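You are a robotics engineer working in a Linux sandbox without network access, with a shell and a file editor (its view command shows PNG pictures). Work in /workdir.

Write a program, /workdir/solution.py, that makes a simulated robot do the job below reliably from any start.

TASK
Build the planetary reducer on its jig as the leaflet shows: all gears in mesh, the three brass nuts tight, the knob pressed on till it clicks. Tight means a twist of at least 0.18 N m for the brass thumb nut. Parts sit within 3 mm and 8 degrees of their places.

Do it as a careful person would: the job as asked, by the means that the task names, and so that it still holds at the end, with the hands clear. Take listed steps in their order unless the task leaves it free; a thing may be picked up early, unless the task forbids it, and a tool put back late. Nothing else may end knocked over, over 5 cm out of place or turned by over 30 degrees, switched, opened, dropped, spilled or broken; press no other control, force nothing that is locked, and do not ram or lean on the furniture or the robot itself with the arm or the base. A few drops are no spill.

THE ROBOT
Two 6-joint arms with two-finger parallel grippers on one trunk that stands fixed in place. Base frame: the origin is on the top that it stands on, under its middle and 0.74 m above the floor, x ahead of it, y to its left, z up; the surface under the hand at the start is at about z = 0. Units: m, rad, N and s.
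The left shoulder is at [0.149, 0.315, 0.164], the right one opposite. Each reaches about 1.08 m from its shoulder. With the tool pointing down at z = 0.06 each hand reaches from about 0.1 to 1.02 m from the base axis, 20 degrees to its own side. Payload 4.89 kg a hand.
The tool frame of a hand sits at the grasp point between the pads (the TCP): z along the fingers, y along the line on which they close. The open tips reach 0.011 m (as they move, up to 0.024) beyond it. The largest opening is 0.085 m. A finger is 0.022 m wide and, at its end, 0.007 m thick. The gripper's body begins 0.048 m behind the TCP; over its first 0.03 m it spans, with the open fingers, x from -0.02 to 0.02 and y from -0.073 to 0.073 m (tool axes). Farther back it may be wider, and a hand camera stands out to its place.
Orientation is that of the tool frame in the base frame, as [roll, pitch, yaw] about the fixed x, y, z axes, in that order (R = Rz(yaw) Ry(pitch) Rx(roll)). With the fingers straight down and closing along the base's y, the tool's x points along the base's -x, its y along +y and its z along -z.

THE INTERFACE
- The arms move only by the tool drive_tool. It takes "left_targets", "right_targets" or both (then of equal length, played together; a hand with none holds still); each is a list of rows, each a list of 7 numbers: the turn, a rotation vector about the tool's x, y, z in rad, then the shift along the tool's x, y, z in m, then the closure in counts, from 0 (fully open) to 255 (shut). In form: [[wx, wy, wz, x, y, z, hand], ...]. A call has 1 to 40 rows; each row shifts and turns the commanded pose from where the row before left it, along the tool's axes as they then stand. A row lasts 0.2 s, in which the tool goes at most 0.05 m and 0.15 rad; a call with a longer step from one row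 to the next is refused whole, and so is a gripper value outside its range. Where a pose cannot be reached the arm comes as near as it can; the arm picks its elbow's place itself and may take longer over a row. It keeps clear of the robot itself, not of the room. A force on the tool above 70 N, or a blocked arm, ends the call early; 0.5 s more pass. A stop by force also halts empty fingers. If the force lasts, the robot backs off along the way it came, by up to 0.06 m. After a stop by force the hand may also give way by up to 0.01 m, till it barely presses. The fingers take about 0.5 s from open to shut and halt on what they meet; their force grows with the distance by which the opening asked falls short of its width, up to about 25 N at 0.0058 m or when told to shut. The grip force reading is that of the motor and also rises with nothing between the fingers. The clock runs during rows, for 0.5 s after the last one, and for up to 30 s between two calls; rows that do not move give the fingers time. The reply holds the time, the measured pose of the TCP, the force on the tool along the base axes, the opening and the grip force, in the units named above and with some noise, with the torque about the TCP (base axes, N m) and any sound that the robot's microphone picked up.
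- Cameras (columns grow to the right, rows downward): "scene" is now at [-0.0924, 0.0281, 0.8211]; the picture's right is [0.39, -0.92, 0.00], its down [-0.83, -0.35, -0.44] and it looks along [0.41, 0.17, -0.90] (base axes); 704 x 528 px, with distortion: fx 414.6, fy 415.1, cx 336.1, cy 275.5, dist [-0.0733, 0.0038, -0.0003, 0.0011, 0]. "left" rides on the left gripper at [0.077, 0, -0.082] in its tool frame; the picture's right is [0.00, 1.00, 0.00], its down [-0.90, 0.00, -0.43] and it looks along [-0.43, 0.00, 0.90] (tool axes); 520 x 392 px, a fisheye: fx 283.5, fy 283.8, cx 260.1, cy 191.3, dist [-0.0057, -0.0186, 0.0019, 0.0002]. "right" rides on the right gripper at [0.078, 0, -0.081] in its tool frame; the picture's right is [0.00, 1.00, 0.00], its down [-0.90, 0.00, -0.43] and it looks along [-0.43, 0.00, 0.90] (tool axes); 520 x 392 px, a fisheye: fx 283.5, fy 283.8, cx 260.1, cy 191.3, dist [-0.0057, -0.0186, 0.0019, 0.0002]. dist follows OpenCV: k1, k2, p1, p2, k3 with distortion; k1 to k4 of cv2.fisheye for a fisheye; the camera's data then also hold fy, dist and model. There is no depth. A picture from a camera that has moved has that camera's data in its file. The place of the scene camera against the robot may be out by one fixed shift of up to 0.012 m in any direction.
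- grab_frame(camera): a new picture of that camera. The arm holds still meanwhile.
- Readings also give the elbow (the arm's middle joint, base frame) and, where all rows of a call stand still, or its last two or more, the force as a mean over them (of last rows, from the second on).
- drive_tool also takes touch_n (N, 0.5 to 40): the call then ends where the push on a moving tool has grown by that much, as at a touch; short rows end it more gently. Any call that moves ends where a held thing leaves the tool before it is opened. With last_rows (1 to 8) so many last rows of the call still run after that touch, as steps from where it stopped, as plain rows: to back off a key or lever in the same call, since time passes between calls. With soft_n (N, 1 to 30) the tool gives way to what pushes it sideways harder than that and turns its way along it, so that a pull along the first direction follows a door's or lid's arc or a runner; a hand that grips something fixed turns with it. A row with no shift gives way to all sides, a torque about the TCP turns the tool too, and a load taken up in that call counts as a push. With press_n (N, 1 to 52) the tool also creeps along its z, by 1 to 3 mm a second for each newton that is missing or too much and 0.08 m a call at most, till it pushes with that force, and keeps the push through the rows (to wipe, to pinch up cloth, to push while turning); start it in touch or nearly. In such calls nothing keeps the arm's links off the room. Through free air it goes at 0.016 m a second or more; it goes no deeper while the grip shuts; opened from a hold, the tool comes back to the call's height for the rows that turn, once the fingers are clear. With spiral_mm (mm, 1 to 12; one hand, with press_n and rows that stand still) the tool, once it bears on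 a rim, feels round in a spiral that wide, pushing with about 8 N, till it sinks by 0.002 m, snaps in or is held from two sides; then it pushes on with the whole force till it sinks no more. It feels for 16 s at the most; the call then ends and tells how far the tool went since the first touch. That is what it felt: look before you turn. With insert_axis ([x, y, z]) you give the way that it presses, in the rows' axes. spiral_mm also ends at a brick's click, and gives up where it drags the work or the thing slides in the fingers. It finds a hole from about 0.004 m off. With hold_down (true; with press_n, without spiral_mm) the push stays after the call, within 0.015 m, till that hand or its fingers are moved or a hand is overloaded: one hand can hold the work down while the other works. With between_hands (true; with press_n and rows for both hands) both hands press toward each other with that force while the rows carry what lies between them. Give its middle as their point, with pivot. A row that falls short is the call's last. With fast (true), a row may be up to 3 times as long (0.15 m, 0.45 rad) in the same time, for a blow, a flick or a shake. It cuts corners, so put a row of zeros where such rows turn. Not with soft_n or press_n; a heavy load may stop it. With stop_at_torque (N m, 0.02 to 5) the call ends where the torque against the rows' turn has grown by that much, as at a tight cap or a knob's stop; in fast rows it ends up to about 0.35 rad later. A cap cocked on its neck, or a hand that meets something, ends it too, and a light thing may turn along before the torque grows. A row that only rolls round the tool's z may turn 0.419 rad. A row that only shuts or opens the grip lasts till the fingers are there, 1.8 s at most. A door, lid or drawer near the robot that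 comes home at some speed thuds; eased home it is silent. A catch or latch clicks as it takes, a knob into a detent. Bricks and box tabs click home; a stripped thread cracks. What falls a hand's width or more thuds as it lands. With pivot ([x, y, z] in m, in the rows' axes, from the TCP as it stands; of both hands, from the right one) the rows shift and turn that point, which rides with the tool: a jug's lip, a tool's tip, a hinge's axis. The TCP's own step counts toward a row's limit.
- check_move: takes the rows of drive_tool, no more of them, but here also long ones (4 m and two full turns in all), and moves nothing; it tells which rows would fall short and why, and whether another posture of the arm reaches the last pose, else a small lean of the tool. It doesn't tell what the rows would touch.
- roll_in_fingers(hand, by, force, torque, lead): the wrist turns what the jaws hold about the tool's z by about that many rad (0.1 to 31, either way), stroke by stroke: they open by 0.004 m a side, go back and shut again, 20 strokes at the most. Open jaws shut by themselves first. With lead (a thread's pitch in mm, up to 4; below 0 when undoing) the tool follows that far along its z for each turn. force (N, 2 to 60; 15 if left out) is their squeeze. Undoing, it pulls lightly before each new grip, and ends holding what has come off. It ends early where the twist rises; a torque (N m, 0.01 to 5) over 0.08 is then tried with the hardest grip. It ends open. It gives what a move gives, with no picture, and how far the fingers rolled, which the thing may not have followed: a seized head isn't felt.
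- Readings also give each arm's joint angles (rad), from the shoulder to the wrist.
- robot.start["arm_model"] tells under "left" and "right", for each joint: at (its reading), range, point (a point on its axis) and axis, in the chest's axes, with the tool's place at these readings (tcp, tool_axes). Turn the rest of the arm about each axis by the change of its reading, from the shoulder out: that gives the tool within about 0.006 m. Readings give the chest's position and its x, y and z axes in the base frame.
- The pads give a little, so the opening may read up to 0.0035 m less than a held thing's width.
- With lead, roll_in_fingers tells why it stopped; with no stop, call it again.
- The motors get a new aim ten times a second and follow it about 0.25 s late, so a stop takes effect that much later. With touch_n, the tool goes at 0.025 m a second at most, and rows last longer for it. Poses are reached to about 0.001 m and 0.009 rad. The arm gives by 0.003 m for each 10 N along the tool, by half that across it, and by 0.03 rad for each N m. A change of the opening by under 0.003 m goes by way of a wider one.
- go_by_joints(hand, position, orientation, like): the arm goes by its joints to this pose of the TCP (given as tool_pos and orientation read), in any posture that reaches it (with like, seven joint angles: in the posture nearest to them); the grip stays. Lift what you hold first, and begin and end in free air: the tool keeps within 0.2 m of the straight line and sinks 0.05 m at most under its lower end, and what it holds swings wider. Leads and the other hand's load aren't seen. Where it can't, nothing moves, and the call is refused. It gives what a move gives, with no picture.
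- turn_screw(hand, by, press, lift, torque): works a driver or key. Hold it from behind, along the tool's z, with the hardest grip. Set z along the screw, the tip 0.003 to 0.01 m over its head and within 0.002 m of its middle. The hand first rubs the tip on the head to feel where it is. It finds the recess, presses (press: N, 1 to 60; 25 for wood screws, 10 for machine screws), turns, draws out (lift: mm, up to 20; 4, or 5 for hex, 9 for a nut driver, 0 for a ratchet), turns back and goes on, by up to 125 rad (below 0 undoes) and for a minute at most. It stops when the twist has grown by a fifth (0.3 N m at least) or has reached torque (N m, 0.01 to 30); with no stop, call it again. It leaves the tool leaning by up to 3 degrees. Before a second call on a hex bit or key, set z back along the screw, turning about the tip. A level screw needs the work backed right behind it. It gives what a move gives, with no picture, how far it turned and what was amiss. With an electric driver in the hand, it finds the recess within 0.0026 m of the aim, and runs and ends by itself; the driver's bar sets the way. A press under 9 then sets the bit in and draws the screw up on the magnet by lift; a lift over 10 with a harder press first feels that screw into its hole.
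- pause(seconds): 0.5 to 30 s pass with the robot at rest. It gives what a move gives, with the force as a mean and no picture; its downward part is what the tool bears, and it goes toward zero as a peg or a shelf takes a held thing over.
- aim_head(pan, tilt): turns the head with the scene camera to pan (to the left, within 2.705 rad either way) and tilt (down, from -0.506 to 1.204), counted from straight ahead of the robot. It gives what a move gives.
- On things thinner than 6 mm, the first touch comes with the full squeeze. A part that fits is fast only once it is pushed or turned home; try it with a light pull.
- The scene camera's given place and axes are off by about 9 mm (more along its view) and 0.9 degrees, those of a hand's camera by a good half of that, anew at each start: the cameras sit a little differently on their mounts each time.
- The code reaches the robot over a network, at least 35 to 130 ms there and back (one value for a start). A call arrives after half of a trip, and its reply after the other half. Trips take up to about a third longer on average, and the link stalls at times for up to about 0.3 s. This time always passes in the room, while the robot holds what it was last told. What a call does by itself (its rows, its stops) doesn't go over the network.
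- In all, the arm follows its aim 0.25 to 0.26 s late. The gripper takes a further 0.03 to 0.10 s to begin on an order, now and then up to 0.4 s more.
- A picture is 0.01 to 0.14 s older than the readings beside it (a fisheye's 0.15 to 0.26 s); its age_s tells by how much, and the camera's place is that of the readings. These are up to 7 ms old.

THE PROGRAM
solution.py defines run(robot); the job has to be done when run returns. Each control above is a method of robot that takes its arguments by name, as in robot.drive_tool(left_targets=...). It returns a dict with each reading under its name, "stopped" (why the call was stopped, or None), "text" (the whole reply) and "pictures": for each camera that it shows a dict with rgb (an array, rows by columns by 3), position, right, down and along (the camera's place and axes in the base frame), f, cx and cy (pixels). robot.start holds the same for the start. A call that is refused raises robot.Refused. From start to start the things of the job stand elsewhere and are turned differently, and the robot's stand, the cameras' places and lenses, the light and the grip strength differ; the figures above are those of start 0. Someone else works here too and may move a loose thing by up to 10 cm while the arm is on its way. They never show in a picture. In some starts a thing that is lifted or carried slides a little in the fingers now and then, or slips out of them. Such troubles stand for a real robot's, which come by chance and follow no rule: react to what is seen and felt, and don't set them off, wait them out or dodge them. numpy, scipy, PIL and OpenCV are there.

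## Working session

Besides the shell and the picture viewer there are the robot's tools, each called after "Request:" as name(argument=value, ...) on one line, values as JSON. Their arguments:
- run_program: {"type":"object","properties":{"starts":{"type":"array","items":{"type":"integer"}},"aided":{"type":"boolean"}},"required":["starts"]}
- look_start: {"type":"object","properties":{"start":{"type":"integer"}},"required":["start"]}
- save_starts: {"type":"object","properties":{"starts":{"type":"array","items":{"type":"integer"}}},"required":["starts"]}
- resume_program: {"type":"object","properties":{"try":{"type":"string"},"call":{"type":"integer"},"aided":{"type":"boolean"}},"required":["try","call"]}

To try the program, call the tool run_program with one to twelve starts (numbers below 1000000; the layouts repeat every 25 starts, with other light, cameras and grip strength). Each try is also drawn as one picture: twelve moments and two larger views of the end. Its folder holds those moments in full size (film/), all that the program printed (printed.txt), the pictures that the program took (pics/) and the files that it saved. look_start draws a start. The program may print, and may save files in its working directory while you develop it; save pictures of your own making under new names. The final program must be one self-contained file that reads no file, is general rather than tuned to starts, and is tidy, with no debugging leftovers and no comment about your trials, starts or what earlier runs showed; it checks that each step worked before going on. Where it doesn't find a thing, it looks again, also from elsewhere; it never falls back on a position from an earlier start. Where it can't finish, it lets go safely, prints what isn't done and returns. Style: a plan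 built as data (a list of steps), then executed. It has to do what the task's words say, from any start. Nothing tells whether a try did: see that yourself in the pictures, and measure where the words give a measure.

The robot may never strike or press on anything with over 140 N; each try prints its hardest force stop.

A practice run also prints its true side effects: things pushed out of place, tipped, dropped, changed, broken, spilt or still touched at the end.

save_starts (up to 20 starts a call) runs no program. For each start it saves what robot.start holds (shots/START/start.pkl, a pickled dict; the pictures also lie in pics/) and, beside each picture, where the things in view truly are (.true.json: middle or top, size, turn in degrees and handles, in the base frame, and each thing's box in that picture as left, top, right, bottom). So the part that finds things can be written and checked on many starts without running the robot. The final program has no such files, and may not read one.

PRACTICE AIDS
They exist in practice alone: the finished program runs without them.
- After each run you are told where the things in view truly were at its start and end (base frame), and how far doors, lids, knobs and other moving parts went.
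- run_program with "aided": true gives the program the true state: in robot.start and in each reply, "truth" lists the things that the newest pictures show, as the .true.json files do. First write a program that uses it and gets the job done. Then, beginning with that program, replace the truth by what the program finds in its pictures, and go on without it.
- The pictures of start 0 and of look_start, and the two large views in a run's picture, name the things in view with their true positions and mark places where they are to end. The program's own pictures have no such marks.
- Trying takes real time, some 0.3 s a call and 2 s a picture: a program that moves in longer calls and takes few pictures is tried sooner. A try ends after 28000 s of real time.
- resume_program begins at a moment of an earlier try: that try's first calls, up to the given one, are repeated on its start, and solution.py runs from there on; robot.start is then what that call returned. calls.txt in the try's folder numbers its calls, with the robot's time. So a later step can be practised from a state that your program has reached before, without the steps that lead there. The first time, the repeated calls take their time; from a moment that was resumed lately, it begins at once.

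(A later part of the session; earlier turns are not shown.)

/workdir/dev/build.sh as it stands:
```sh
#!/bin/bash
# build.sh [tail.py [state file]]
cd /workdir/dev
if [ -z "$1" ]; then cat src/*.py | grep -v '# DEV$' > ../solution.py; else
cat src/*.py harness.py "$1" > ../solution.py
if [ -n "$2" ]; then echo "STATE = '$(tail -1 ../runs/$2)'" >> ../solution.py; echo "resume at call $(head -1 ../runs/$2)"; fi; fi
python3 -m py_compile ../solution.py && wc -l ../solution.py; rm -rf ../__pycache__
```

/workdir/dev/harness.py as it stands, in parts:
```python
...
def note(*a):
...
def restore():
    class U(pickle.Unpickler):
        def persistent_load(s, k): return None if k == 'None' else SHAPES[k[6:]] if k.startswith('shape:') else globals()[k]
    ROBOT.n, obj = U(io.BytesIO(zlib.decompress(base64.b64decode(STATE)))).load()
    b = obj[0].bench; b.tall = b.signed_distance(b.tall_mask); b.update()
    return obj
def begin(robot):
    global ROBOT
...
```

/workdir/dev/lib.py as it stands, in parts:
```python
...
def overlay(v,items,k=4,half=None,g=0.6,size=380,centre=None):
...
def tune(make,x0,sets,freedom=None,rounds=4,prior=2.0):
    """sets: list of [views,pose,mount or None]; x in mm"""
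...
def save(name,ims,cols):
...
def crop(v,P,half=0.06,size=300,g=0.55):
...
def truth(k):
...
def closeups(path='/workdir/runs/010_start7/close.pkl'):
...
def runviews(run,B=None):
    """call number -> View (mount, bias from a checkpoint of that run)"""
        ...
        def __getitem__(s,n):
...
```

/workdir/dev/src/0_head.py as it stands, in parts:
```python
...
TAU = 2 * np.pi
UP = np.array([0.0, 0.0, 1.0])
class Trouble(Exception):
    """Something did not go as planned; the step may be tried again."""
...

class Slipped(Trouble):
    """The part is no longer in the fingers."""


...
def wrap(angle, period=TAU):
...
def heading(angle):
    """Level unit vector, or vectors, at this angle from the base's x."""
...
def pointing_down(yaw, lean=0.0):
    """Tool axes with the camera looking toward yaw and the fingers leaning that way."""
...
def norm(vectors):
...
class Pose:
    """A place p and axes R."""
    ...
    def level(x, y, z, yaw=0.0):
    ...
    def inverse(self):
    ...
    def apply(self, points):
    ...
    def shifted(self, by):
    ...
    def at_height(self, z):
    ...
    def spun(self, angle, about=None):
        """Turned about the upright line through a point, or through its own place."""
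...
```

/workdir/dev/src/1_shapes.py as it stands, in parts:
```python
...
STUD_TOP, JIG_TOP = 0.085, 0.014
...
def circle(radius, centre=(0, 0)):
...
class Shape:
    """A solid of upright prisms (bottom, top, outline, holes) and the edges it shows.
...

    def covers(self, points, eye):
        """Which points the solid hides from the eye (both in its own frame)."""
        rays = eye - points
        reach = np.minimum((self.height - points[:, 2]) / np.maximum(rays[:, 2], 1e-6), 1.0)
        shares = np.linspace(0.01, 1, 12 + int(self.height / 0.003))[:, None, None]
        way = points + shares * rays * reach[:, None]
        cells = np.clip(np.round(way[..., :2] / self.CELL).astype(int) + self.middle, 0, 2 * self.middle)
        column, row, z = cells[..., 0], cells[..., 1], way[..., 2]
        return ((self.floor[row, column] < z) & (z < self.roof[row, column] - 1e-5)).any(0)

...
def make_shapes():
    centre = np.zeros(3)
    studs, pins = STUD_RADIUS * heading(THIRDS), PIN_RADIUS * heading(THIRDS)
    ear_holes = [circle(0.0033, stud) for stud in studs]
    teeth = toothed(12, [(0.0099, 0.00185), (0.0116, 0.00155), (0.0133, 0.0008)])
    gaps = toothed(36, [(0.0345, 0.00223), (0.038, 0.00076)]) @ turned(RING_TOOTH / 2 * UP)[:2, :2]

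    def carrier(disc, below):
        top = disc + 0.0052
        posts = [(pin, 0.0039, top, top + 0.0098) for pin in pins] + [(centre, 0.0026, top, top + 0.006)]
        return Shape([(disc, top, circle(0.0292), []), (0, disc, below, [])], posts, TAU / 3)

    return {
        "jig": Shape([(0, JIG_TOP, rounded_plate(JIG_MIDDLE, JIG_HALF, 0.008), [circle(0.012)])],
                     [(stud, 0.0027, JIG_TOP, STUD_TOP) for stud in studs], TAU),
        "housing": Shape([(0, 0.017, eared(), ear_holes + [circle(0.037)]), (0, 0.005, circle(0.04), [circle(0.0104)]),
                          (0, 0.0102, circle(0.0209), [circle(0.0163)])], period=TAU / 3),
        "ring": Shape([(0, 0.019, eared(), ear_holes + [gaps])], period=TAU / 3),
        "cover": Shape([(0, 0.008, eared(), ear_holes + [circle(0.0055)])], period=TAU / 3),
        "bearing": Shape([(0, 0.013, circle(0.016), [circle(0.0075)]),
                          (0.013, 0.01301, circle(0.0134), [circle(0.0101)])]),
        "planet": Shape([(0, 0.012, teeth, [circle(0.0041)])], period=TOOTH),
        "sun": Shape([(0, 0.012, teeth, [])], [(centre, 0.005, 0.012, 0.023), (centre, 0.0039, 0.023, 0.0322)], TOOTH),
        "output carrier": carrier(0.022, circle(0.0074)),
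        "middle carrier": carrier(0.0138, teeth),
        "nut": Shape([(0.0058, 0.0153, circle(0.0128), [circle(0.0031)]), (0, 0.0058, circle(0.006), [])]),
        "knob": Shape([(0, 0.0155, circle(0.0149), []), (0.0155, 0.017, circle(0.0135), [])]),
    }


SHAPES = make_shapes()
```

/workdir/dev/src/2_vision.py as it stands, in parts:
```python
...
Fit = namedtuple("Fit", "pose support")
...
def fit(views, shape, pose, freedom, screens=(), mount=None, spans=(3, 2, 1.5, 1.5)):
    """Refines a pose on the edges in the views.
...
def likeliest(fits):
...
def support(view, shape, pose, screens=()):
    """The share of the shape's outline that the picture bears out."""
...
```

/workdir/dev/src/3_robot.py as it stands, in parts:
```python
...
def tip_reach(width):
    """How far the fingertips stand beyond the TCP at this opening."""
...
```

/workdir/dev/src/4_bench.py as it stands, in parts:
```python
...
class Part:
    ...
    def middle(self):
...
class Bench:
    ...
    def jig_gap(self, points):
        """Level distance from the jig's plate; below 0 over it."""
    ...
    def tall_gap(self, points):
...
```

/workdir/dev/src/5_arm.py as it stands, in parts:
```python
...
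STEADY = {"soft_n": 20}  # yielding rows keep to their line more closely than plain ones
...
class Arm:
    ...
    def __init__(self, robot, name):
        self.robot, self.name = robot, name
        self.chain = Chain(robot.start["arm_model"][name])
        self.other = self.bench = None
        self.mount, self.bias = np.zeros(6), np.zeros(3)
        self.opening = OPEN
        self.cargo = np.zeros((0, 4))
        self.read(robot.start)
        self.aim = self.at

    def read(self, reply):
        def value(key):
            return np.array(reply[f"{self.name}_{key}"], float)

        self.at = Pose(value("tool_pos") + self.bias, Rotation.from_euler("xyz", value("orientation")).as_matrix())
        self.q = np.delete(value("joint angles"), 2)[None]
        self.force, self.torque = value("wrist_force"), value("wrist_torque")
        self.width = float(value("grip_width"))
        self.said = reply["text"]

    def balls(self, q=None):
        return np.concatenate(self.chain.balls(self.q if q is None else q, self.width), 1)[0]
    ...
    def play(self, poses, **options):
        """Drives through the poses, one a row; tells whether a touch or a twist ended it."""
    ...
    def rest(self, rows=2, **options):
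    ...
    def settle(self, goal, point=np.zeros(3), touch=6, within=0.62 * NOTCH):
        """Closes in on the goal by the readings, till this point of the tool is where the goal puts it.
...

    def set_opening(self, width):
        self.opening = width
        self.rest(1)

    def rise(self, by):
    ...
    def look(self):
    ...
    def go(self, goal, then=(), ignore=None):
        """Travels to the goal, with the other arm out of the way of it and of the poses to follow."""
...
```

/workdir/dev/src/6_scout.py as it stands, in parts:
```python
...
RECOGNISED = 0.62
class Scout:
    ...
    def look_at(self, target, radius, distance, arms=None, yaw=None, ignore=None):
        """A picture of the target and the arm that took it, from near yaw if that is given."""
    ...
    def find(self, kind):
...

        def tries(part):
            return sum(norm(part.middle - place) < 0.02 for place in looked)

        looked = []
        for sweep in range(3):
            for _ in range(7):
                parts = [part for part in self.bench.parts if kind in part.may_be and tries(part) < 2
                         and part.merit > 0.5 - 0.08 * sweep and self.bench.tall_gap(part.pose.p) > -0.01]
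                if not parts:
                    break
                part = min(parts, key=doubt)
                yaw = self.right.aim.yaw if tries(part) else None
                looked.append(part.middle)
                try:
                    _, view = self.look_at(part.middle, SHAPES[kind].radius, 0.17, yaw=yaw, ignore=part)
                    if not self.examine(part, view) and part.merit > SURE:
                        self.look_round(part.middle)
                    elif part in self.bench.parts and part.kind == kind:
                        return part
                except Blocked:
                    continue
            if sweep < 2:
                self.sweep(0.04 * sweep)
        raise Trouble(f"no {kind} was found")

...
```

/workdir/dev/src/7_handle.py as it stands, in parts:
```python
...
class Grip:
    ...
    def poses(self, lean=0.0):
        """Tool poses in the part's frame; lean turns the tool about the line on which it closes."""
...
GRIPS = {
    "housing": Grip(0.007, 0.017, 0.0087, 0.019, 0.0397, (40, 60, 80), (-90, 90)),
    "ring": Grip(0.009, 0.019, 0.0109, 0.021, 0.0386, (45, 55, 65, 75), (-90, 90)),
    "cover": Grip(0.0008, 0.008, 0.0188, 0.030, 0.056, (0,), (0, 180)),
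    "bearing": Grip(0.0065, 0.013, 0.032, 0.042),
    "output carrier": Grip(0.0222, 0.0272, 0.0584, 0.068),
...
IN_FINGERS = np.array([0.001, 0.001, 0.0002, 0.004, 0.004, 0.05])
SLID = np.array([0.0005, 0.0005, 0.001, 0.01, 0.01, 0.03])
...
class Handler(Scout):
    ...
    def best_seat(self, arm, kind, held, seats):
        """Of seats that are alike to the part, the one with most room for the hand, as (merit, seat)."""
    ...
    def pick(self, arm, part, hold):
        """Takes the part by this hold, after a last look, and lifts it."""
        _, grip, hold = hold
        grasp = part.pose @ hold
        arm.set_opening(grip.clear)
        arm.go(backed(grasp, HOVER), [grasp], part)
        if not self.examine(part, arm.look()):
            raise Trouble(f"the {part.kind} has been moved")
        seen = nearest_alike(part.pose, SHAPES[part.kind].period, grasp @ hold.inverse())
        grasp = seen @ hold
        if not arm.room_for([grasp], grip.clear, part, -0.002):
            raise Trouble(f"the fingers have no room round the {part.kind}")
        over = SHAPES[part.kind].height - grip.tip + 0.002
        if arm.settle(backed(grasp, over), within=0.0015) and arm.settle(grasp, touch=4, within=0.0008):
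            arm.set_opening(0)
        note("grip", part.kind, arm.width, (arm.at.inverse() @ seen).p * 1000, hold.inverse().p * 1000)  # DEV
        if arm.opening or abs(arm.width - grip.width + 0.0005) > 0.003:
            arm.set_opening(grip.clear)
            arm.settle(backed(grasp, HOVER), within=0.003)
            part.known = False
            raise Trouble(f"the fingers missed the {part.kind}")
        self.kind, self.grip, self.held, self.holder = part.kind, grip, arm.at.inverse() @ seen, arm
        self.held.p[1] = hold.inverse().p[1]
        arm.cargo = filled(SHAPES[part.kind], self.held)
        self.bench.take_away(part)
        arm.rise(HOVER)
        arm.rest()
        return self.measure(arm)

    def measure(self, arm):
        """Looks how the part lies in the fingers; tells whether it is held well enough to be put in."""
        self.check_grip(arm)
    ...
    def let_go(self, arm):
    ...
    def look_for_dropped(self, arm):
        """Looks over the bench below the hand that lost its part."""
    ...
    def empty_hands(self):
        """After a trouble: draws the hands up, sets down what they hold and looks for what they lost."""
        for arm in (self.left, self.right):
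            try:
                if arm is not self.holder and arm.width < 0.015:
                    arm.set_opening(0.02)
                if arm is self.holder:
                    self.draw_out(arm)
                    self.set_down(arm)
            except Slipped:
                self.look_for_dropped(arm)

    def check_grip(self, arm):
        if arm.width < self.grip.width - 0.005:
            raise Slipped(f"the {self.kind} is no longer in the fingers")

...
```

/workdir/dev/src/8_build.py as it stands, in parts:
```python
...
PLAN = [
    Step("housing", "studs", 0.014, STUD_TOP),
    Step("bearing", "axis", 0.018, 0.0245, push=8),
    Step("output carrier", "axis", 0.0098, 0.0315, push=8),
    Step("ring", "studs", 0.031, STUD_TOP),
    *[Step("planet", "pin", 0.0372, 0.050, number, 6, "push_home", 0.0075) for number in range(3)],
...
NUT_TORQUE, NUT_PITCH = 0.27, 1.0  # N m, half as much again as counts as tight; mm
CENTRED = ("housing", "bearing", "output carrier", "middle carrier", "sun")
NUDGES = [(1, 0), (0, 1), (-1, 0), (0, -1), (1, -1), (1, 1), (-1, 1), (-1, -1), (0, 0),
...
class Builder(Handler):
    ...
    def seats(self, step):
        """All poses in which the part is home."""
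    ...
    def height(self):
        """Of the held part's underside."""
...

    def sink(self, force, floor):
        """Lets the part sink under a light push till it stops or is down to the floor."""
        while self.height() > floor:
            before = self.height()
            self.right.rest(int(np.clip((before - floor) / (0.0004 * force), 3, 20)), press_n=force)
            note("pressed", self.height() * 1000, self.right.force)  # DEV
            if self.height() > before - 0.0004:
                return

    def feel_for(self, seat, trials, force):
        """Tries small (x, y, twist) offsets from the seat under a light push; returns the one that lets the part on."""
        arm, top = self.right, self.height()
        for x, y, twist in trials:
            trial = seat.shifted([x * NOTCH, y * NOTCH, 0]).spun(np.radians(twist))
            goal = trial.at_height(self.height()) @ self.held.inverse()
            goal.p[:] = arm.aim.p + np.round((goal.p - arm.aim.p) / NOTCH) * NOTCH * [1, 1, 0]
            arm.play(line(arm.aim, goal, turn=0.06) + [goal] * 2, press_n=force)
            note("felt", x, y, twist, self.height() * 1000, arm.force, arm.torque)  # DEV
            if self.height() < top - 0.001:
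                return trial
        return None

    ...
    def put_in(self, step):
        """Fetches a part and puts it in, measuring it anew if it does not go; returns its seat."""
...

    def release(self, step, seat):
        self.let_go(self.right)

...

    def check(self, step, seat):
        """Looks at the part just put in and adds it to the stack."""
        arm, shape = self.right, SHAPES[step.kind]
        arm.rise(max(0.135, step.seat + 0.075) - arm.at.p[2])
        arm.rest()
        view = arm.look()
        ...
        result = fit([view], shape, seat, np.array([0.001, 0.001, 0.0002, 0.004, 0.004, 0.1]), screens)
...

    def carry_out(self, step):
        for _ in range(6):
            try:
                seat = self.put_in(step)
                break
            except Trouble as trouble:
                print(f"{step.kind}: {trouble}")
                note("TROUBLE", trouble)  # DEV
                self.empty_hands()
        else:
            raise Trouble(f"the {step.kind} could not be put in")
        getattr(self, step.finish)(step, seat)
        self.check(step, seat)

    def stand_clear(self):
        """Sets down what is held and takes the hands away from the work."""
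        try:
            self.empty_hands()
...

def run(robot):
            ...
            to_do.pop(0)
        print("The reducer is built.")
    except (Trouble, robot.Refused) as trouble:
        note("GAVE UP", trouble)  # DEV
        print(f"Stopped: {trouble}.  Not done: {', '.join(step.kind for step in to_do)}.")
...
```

View /workdir/v/a.png

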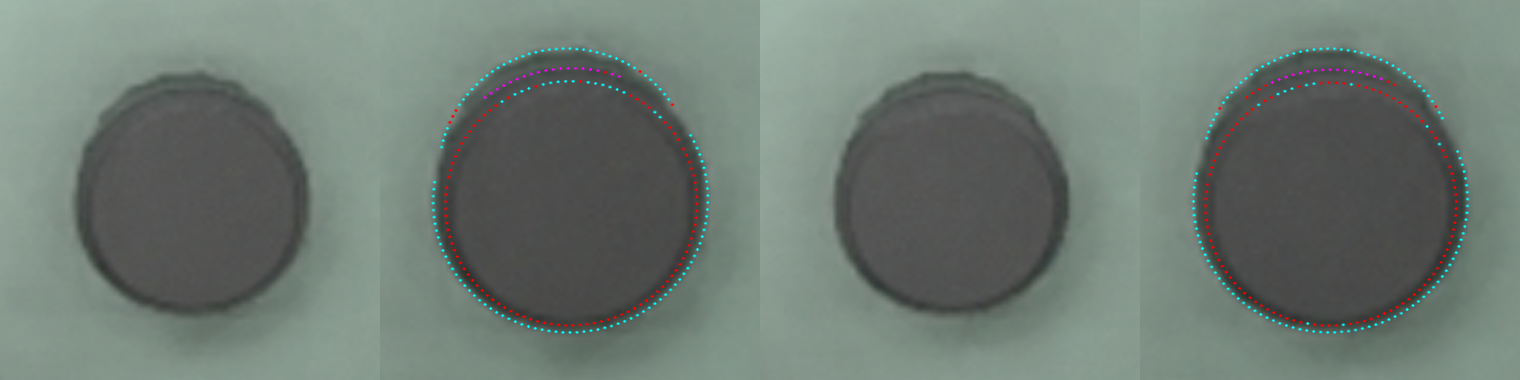

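```bash
cd /workdir && python3 - <<'E'
p='dev/src/1_shapes.py'; s=open(p).read()
s=s.replace('"knob": Shape([(0, 0.0155, circle(0.0149), []), (0.0155, 0.017, circle(0.0135), [])]),','"knob": Shape([(0, 0.016, circle(0.0149), [])]),')
s=s.replace('''    def covers(self''','''    def top_near(self, point):
        """The highest rim that shut fingertips meet over this point."""
        return self.rims[norm(self.rims[:, :2] - point[:2]) < 0.016, 2].max()

    def covers(self''')
open(p,'w').write(s)
p='dev/src/0_head.py'; s=open(p).read()
s=s.replace('''class Slipped(''','''class Missing(Trouble):
    """A thing was not found, wherever the cameras looked."""


class Slipped(''')
open(p,'w').write(s)
p='dev/src/6_scout.py'; s=open(p).read()
s=s.replace('raise Trouble(f"no {kind} was found")','raise Missing(f"no {kind} was found")')
s=s.replace('''and self.bench.tall_gap(part.pose.p) > -0.01]''','''and self.bench.tall_gap(part.pose.p) > -0.01
                         and (part.pose.p[:2] < self.bench.walls - 0.01).all()]''')
open(p,'w').write(s)
p='dev/src/7_handle.py'; s=open(p).read()
s=s.replace('''        """After a trouble: draws the hands up, sets down what they hold and looks for what they lost."""
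''','''        """After a trouble: draws the hands up, sets down what they hold and looks for what they lost.

        Tells whether a part was lost near the jig.
        """
''')
s=s.replace('''            except Slipped:
                self.look_for_dropped(arm)
''','''            except Slipped:
                near_jig = self.bench.jig_gap(arm.at.p) < 0.08
                self.look_for_dropped(arm)
                return near_jig
        return False
''')
open(p,'w').write(s)
p='dev/src/8_build.py'; s=open(p).read()
old=s[s.index('    def release(self'):s.index('    def check(self')]
s=s.replace(old,'''    def fallen_in(self, step):
        """The seat of a part that has dropped into its place, or toward it; None if it is not there."""
        shape, seat = SHAPES[step.kind], self.seats(step)[0]
        _, view = self.look_at(seat.at_height(step.entry).p, shape.radius, 0.17, [self.right], ignore=self.bench.jig)
        fits = [self.fit_on_stack(view, step.kind, seat.at_height(z)) for z in np.arange(step.seat, step.entry + 0.003, 0.003)]
        note("fallen in", np.array([f.support for f in fits]))  # DEV
        found = likeliest(fits)
        if found.support < RECOGNISED:
            return None
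        hold = Pose((shape.height + tip_reach(0)) * UP + self.probe(step), pointing_down(TAU / 6 + TAU / 4))
        _, seat = self.best_seat(self.right, step.kind, hold.inverse(), self.seats(step))
        if not seat:
            return None
        self.right.set_opening(0)
        self.right.go(seat.at_height(max(STUD_TOP, found.pose.p[2]) + 0.01) @ hold, ignore=self.bench.jig)
        return seat if self.feel_top(step, seat, 3, found.pose.p[2] - step.seat) > -0.003 else None

    def probe(self, step):
        """Where on the part, in its frame, the fingertips press: between two ears, or in the middle."""
        return 0.039 * heading(TAU / 6) * (step.on == "studs")

    def feel_top(self, step, seat, force, above):
        """Presses the shut fingertips on a part that stands about so far above its seat; returns how far it does."""
        arm, probe = self.right, self.probe(step)
        home = step.seat + SHAPES[step.kind].top_near(probe) + tip_reach(0)
        place = seat.apply(probe) + (step.on == "pin") * (self.bench.jig.p - seat.p) / 8
        if arm.opening:
            arm.rise(home + above + 0.005 - arm.at.p[2])
            arm.set_opening(0)
        arm.settle(Pose(place, arm.aim.R).at_height(home + above + 0.002), within=0.001)
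        arm.press(force, home - 0.004)
        note("top", (arm.at.p[2] - home) * 1000, arm.force)  # DEV
        return arm.at.p[2] - home

    def release(self, step, seat):
        if self.holder:
            self.let_go(self.right)
        else:
            self.push_home(step, seat)

    def loosen_hold(self, step):
        """Lets go of the part, if it is held; returns how far above its seat it may stand."""
        if not self.holder:
            return step.short
        above = self.height() - step.seat
        self.let_go(self.right)
        return above

    def push_home(self, step, seat):
        """Lets the part slide on and presses it with the fingertips, as they cannot follow a planet into its ring."""
        above = self.loosen_hold(step)
        for force in (5, 10, 20):
            above = self.feel_top(step, seat, force, above)
            if above < 0.001:
                break
        if abs(above) > SEATED:
            raise Trouble(f"the {step.kind} stands {1000 * above:.1f} mm from its seat")

    def roll(self, by, **options):
        """Turns the nut between the fingers; tells whether the twist rose to the torque asked for."""
        arm = self.right
        arm.read(arm.robot.roll_in_fingers(hand=arm.name, by=by, lead=float(np.sign(by)) * NUT_PITCH, **options))
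        arm.aim, arm.opening = arm.at, arm.width
        note("rolled", arm.at.p[2] * 1000)  # DEV
        return "rose to the torque" in arm.said

    def screw_down(self, step, seat):
        """Runs the nut down till it takes the torque, and feels whether it is then on the cover."""
        arm, grip = self.right, GRIPS[step.kind]
        home = Pose(seat.p + (grip.tip + tip_reach(grip.width)) * UP, arm.aim.R)
        above, tight = step.short, False
        for _ in range(4):
            if not self.holder:
                above = self.feel_top(step, seat, 3, above)
                if tight and abs(above) < SEATED:
                    return
                if above < -SEATED:
                    break
                arm.rise(0.004)
                arm.set_opening(grip.clear)
                arm.settle(Pose(home.p + above * UP, arm.aim.R))
            arm.cargo, self.held, self.holder = arm.cargo[:0], None, None
            if tight:
                self.roll(-3.0)
            for _ in range(5):
                tight = self.roll(31.0, torque=NUT_TORQUE)
                if tight or arm.at.p[2] < home.p[2] - 0.002:
                    break
            above = step.short
        raise Trouble("the nut does not screw down tight")

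    def click_on(self, step, seat):
        """Presses ever harder till the click is heard, then feels how high the knob stands."""
        arm = self.right
        above = self.loosen_hold(step)
        arm.heard = ""
        for force in (10, 20, 30, 40, 50):
            above = self.feel_top(step, seat, force, above)
            if "click" in arm.heard:
                break
        if "click" not in arm.heard and above > SEATED:
            raise Trouble("the knob does not click home")

    def fit_on_stack(self, view, kind, pose):
        screens = [(SHAPES["jig"], self.bench.jig)] + [(SHAPES[kind], pose) for kind, pose in self.stack[-5:]]
        try:
            return fit([view], SHAPES[kind], pose, ON_STACK, screens)
        except Trouble:
            return Fit(pose, 0.0)

''')
s=s.replace('''        arm.rest()
        view = arm.look()
        screens = [(SHAPES["jig"], self.bench.jig)] + [(SHAPES[kind], pose) for kind, pose in self.stack[-5:]]
        result = fit([view], shape, seat, np.array([0.001, 0.001, 0.0002, 0.004, 0.004, 0.1]), screens)
''','''        arm.set_opening(GRIPS[step.kind].clear)
        result = self.fit_on_stack(arm.look(), step.kind, seat)
''')
old=s[s.index('    def sink(self'):s.index('    def feel_for(')]
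s=s.replace(old,'''    def sink(self, force, floor):
        """Lets the part sink under a light push till it stops or its underside is down to the floor."""
        self.right.press(force, floor + self.right.at.p[2] - self.height())
        note("pressed", self.height() * 1000, self.right.force)  # DEV

''')
old=s[s.index('    def carry_out(self'):s.index('    def stand_clear(')]
s=s.replace(old,'''    def carry_out(self, step):
        for _ in range(8):
            try:
                seat = self.put_in(step)
            except Missing:
                raise
            except Trouble as trouble:
                print(f"{step.kind}: {trouble}")
                note("TROUBLE", trouble)  # DEV
                seat = self.empty_hands() and self.fallen_in(step)
            if seat:
                getattr(self, step.finish)(step, seat)
                self.check(step, seat)
                return
        raise Trouble(f"the {step.kind} could not be put in")

''')
s=s.replace('''CENTRED = ''','''SEATED = 0.0018
ON_STACK = np.array([0.001, 0.001, 0.0002, 0.004, 0.004, 0.1])
CENTRED = ''')
s=s.replace('''        print("The reducer is built.")
''','''        print("The reducer is built.")
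        dev_end(builder)  # DEV
''')
open(p,'w').write(s)
p='dev/src/5_arm.py'; s=open(p).read()
s=s.replace('''        self.said = reply["text"]
''','''        self.said = reply["text"]
        self.heard += self.said if "click" in self.said else ""
''')
s=s.replace('''        self.cargo = np.zeros((0, 4))
''','''        self.cargo, self.heard = np.zeros((0, 4)), ""
''')
s=s.replace('''    def set_opening(''','''    def press(self, force, floor):
        """Creeps along the fingers with this force till the TCP stops or is down to the floor."""
        for _ in range(12):
            before = self.at.p[2]
            self.rest(int(np.clip((before - floor) / (0.0004 * force), 3, 20)), press_n=force)
            if self.at.p[2] < floor or self.at.p[2] > before - 0.0004:
                return

    def set_opening(''')
open(p,'w').write(s)
p='dev/harness.py'; s=open(p).read()
s=s.replace("    return obj\n","    for a in (obj[0].left, obj[0].right): a.heard = ''\n    return obj\n")
s+='''def dev_end(B): pass
'''
open(p,'w').write(s)
E
cat > dev/t_nut.py <<'E'
def dev_end(B):
    a=B.right
    for step in PLAN[14:17]:
        grip=GRIPS['nut']; held=grip.poses()[0].inverse(); _,seat=B.best_seat(a,'nut',held,B.seats(step)); goal=seat@held.inverse()
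        a.set_opening(grip.clear); a.go(goal.shifted(0.03*UP),[goal],B.bench.jig); a.settle(goal); a.set_opening(0); a.rest(3); y0=a.at.yaw; t0=a.torque[2]
        for k in range(5):
            a.play([a.aim.spun(-0.009)]*3,**STEADY); note('twist',step.number,np.degrees(wrap(a.at.yaw-y0)),a.torque[2]-t0)
            if abs(a.torque[2]-t0)>0.2: break
        a.set_opening(grip.clear); a.rise(0.03)
E
dev/build.sh t_nut.py 024_start1/state_16.b64
```

```text
resume at call 465
1897 ../solution.py
```

```bash
cd /workdir && dev/build.sh t_nut.py 023_start1/state_14.b64
```

```text
resume at call 417
1897 ../solution.py
```

Request:
resume_program(try="023_start1", call=417)

```text
start 1: the program ran to its end; ended at 1539 s after 135 calls; force stops 0; side effects: none; picture: runs/025_start1/film.png
truly, at the start (base frame, m): bearing housing middle [0.424, 0.307, 0.009], turned -81.0 degrees; ball bearing middle [0.389, 0.161, 0.007], turned -144.0 degrees; output carrier middle [0.206, 0.241, 0.019], turned -43.0 degrees; middle carrier middle [0.438, 0.084, 0.015], turned -178.0 degrees; sun gear middle [0.292, -0.086, 0.017], turned 36.0 degrees; reducer cover middle [0.509, -0.142, 0.004], turned 160.0 degrees; ring gear middle [0.444, 0.536, 0.01], turned 179.0 degrees; planet gear middle [0.307, 0.017, 0.006], turned -82.0 degrees; planet gear middle [0.278, 0.093, 0.006], turned -170.0 degrees; planet gear middle [0.101, -0.119, 0.006], turned -68.0 degrees; ring gear middle [0.253, 0.564, 0.01], turned -22.0 degrees; planet gear middle [0.127, 0.08, 0.006], turned 169.0 degrees; planet gear middle [0.328, 0.095, 0.006], turned 41.0 degrees; planet gear middle [0.199, 0.014, 0.006], turned 127.0 degrees; input knob middle [0.191, 0.103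, 0.009], turned -40.0 degrees; brass thumb nut middle [0.331, 0.275, 0.008], turned -139.0 degrees
truly, at the end (base frame, m): bearing housing middle [0.289, 0.187, 0.023], turned 30.0 degrees; reducer cover middle [0.289, 0.174, 0.073], turned 150.0 degrees; ring gear middle [0.301, 0.18, 0.059], turned -90.0 degrees; ring gear middle [0.289, 0.187, 0.04], turned 30.0 degrees; input knob middle [0.292, 0.177, 0.093], turned -40.0 degrees; brass thumb nut middle [0.345, 0.18, 0.084], turned 137.0 degrees; brass thumb nut middle [0.267, 0.135, 0.084], turned 56.0 degrees; brass thumb nut middle [0.267, 0.225, 0.084], turned -103.0 degrees
Stopped: stopped in row 2 (right hand): the held thing left the tool; the commanded pose is now the measured one.  Not done: knob.
```

```bash
cd /workdir; dev/lg 025 'STEP 14' 400 330 | grep "roll\|top\|check \|STEP\|twist\|TROUB\|GAVE" | sed 's/^[0-9]* t//; s/{hand.*w0/w0/' | cut -c1-160; dev/lg 025 'STEP 17' 60 220 | sed -n '/aimed/,/check /p' | sed 's/^[0-9]* t//; s/o\[[^]]*\]//'
```

```text
 # STEP 14 nut
937.2 roll_in_fingers w0.0383 fingers rolled: 18.151 / strokes: 7
 # rolled 113.4
996.3 roll_in_fingers w0.0381 fingers rolled: 15.708 / strokes: 6
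 # rolled 111.1
1028.5 roll_in_fingers w0.0381 fingers rolled: 4.084 / strokes: 4 / stopped: the twist at the wrist rose to the torque asked for
 # rolled 111.4
 # top -0.39 [ 0.1 -0.6 4.9]
 # check 0.92 [-0.5516 -0.0226 -0.0203] [0.02 1.63]
 # STEP 15 nut
1127.6 roll_in_fingers w0.0382 fingers rolled: 18.326 / strokes: 7
 # rolled 111.8
1196.0 roll_in_fingers w0.0392 fingers rolled: 18.85 / strokes: 7
 # rolled 109.3
1217.9 roll_in_fingers w0.0386 fingers rolled: 0.82 / strokes: 2 / stopped: the twist at the wrist rose to the torque asked for
 # rolled 109.6
 # top -0.49 [-0.8 -1.1 2.4]
 # check 0.99 [-0.2531 0.0103 -0.0045] [0.01 1.62]
 # STEP 16 nut
1264.2 {9 t2.5 S} p[205.3 310.0 30.1] o[14.3 -15.0] F[-0.9 0.1 1.4] T[0.01 0.02 0.01] w0.0253 stopped in row 7: touch
1375.6 roll_in_fingers w0.0386 fingers rolled: 18.5 / strokes: 7
 # rolled 110.5
1443.4 roll_in_fingers w0.0383 fingers rolled: 18.675 / strokes: 7
 # rolled 107.1
1475.7 roll_in_fingers w0.0383 fingers rolled: 3.194 / strokes: 4 / stopped: the twist at the wrist rose to the torque asked for
 # rolled 106.7
 # top -0.49 [-0.5 -0.4 2.7]
 # check 0.94 [-0.1486 0.0445 -0.0062] [0.0095 0.0256]
 # STEP 17 knob
1520.9 {2 t6 S} p[293.9 180.1 130.9] o[-0.1 -119.8] F[1.0 0.9 0.5] T[0.0 0.0 -0.03] w0.0002 stopped in row 2: touch
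 # top 10.71 [1.3 1.1 8.9]
1526.2 {2 t6 S} p[292.4 180.1 131.0] o[-0.1 -119.8] F[0.2 -0.2 -0.1] T[0.02 0.01 0.01] w0.0002 stopped in row 2: the held thing left the tool
 # GAVE UP stopped in row 2 (right hand): the held thing left the tool; the commanded pose is now the measured one
 # aimed [-0.59 -0.48 12.96] -0.01
1514.6 {13 P3} p[292.3 177.5 116.5]  F[-0.22 -0.28 1.86] T[-0.03 0.01 -0.05] w0.0292 
1516.8 {8 P3} p[292.4 177.7 116.5]  F[-0.26 -0.28 3.23] T[0.0 0.01 0.05] w0.0292 
 # pressed 86.36 [-1. -0.3 2.3]
 # in [-0.26 -0.02 7.36] -0.01
1517.7 {1} p[292.3 177.8 115.5]  F[0.1 -0.04 0.6] T[-0.05 -0.01 -0.01] w0.0401 
1518.7 {2 S} p[292.3 178.0 131.2]  F[0.0 -0.2 0.0] T[0.01 -0.01 -0.03] w0.0401 
1519.8 {1} p[292.3 178.0 131.4]  F[0.0 0.07 0.54] T[0.01 0.01 0.0] w0.0002 
1520.9 {2 t6 S} p[293.9 180.1 130.9]  F[1.0 0.9 0.5] T[0.0 0.0 -0.03] w0.0002 stopped in row 2: touch
1522.1 {3 P10} p[294.0 180.3 130.1]  F[0.94 0.71 7.11] T[0.03 -0.03 0.02] w0.0002 
1523.2 {3 P10} p[293.9 180.4 129.7]  F[1.1 1.62 9.5] T[0.04 -0.04 0.0] w0.0002 
 # top 10.71 [1.3 1.1 8.9]
1524.2 {2 t6 S} p[293.8 180.3 129.9]  F[1.0 2.1 5.8] T[0.06 -0.03 -0.01] w0.0002 
1525.2 {2 t6 S} p[294.1 180.6 130.1]  F[0.9 1.9 3.5] T[0.03 -0.01 0.02] w0.0002 
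1526.2 {2 t6 S} p[292.4 180.1 131.0]  F[0.2 -0.2 -0.1] T[0.02 0.01 0.01] w0.0002 stopped in row 2: the held thing left the tool
 # GAVE UP stopped in row 2 (right hand): the held thing left the tool; the commanded pose is now the measured one
1527.2 {1} p[292.4 180.1 131.0]  F[0.13 -0.24 -0.13] T[-0.01 0.0 0.03] w0.0198 
1534.3 {33} p[314.9 -383.9 674.9]  F[-0.84 0.17 0.04] T[-0.05 0.04 0.01] w0.0198 
1538.7 {left: 19} p[319.9 376.3 672.7]  F[0.18 -0.61 -0.13] T[0.01 0.0 0.01] w0.021 
```

```bash
cd /workdir && dev/lg 025 'STEP 17' 60 220 | grep "examine\|in hand\|grip"; cat > dev/e1.py <<'E'
from lib import *
B,V=runviews('025_start1')
ns=[n for n in sorted(V) if dict.__getitem__(V,n)[3]==17 and 'in hand' in dict.__getitem__(V,n)[-1]]
ims=[]
for n in ns:
    v=V[n]; held=GRIPS['knob'].poses()[0].inverse(); e=v.tool@held
    for d in np.arange(-0.004,0.007,0.002):
        f=fit([v],SHAPES['knob'],e.shifted(-d*UP),SLID); print(n,round(d*1000),round(f.support,2),np.round(((v.tool.inverse()@f.pose).p-held.p)*1000,1))
    f=fit([v],SHAPES['knob'],e,IN_FINGERS); print('firm',round(f.support,2),np.round(((v.tool.inverse()@f.pose).p-held.p)*1000,1))
    ims+=[crop(v,e.p+0.008*UP,0.025,380),overlay(v,[(SHAPES['knob'],e)])]
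save('a',ims,4)
E
dev/py e1.py
```

```text
 # examine knob 1. [0.192 0.1042 0. ] {'knob': 0.93, 'output carrier': 0.24} [0.1913 0.1032 0. ] [1.12 0. ]
 # examine knob 1. [0.1913 0.1032 0. ] {'knob': 0.98} [0.1911 0.1033 0. ] [0.8549 0. ]
 # grip knob 0.03 [-0.65 -0.33 27.8 ] [ 0. 0. 27.59]
 # in hand 0.93 0.93 True [-1.57 0.48 2.23] [ 0.0932 -0.0457 -0.0051]
 # in hand 0.97 0.98 True [-0.4601 -0.1539 0.1092] [-0.0141 -0.0681 0.0261]
533 -4 0.46 [ 0.2  0.2 -2.9]
533 -2 0.47 [-0.6  0.3 -1.2]
533 0 0.77 [-1.8  0.5  2. ]
533 2 0.87 [-2.   0.5  2.2]
533 4 0.27 [-0.3  0.4  3.4]
533 6 0.2 [-0.1  0.5  4.5]
firm 0.52 [-0.1 -0.3  0. ]
535 -4 0.45 [-0.   0.1 -3. ]
535 -2 0.5 [-0.2 -0.4 -0.2]
535 0 0.64 [-1.5  0.2  1.4]
535 2 0.55 [-0.5  0.2  0.5]
535 4 0.24 [0.  0.3 3.6]
535 6 0.24 [ 0.3 -0.   6.2]
firm 0.48 [-0.3 -0.3  0.1]
```

View /workdir/v/a.png

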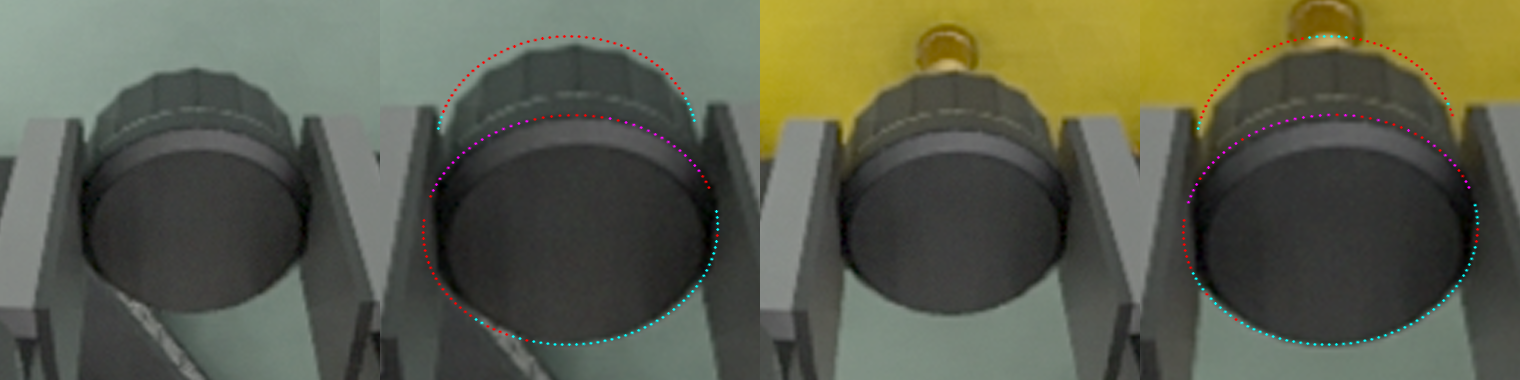

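```bash
cd /workdir && cat > dev/e1.py <<'E'
from lib import *
B,V=runviews('025_start1')
ns=[n for n in sorted(V) if dict.__getitem__(V,n)[3]==17]
bench=[V[n] for n in ns if 'examine' in V[n].next]; hand=[V[n] for n in ns if 'in hand' in V[n].next]
held=GRIPS['knob'].poses()[0].inverse(); held.p[2]=0.0278; held.p[0]=-0.0005
sets=[[[v],Pose.level(0.1912,0.1033,0),None] for v in bench]+[[[v],v.tool@held,None] for v in hand]
G=closeups()
for k,vs in G.items():
    if k[0]=='knob': sets+=[[vs,Pose.level(k[1],k[2],0),None]]
def make(r0,r1,z1,z2): return Shape([(0,z1,circle(r0),[]),(z1,z2,circle(r1),[])])
S=tune(make,[14.1,14.6,12,16],sets,freedom=np.array([.001,.001,0,0,0,0]),rounds=5)
ims=[]
for vs,pose,_ in sets[:5]:
    print(round(support(vs[0],S,pose),2),np.round((vs[0].tool.inverse()@pose).p*1000,1)); ims.append(overlay(vs[0],[(S,pose)],size=300))
save('a',ims,5)
E
dev/py e1.py
```

```text
[14.68 14.73 11.84 15.18] med 0.51
[15.12 14.83 11.61 14.46] med 0.612
[15.11 14.84 11.26 14.32] med 0.423
[15.15 14.85 11.02 14.22] med 0.413
[15.18 14.86 10.89 14.13] med 0.398
0.85 [25.6  1.  87.9]
0.89 [-0.1 -0.9 72.5]
0.89 [-1.6  0.5 27.8]
0.91 [-2.   0.3 27.8]
0.52 [16.4 -1.  79.8]
```

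View /workdir/v/a.png

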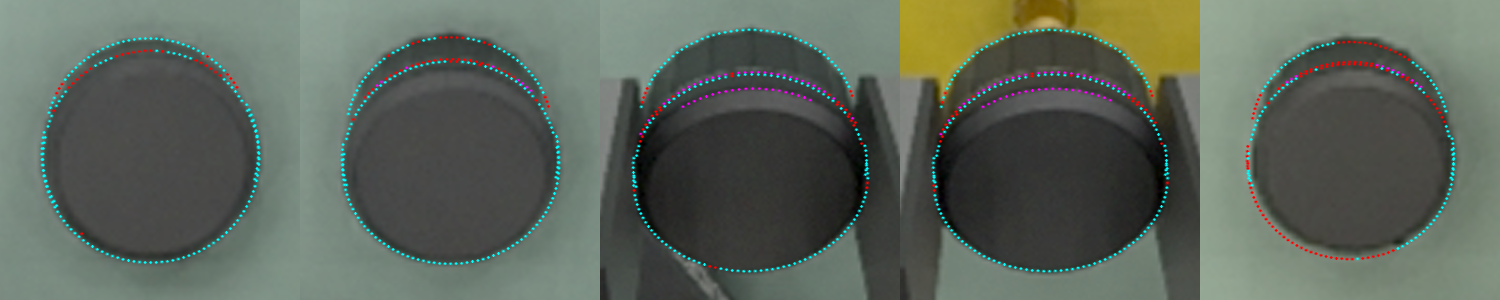

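```bash
cd /workdir && cat > dev/e1.py <<'E'
from lib import *
print([ (t['size'],t.get('centre')) for k,t in truth(1).items() if k[0]=='input knob'][:1])
B,V=runviews('025_start1')
ns=[n for n in sorted(V) if dict.__getitem__(V,n)[3]==17]
bench=[V[n] for n in ns if 'examine' in V[n].next]; hand=[V[n] for n in ns if 'in hand' in V[n].next]
# free fit of the top disc alone: radius, height, place (bench views + in-hand views)
held=GRIPS['knob'].poses()[0].inverse(); held.p[2]=0.0278; held.p[0]=-0.00065
def disc(r,z): return Shape([(z-1e-5,z,circle(r),[])])
for v,p in [(v,Pose.level(0.1912,0.1033,0)) for v in bench]+[(v,v.tool@held) for v in hand]:
    best=max(((fit([v],disc(r/1000,z/1000),p,np.array([.0007,.0007,0,0,0,0])),r,z) for r in (12.5,13,13.5,14) for z in (17,18)),key=lambda t:t[0].support)
    print(round(best[0].support,2),best[1:],np.round(v.tool.R.T@(best[0].pose.p-p.p)*1000,1))
sets=[[[v],Pose.level(0.1912,0.1033,0),None] for v in bench]+[[[v],v.tool@held,None] for v in hand]
def make(r,z0,z1): return Shape([(z0,z1,circle(r),[])])
S=tune(make,[14.6,1.5,16],sets,freedom=np.array([.00005,.00005,0,0,0,0]),rounds=4)
ims=[]
for vs,pose,_ in sets[:5]:
    print(round(support(vs[0],S,pose),2),np.round((vs[0].tool.inverse()@pose).p*1000,1)); ims.append(overlay(vs[0],[(S,pose)],size=300))
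save('a',ims,5)
E
dev/py e1.py
```

```text
[([0.03, 0.03, 0.017], [0.191, 0.103, 0.009])]
0.81 (12.5, 18) [ 0.2 -0.1 -0. ]
0.9 (12.5, 18) [ 0.7 -0.   0. ]
0.79 (13, 17) [-0.2  0.6  0. ]
0.87 (13, 17) [-0.5  0.4  0. ]
[14.54  1.86 16.38] med 0.24
[14.54  1.75 16.33] med 0.233
[14.46  2.15 16.73] med 0.211
[14.78 -0.67 14.53] med 0.186
0.94 [26.1  1.  87.9]
0.71 [ 0.9 -1.  72.5]
0.25 [-0.4  0.1 27.8]
0.2 [-0.4  0.1 27.8]
```

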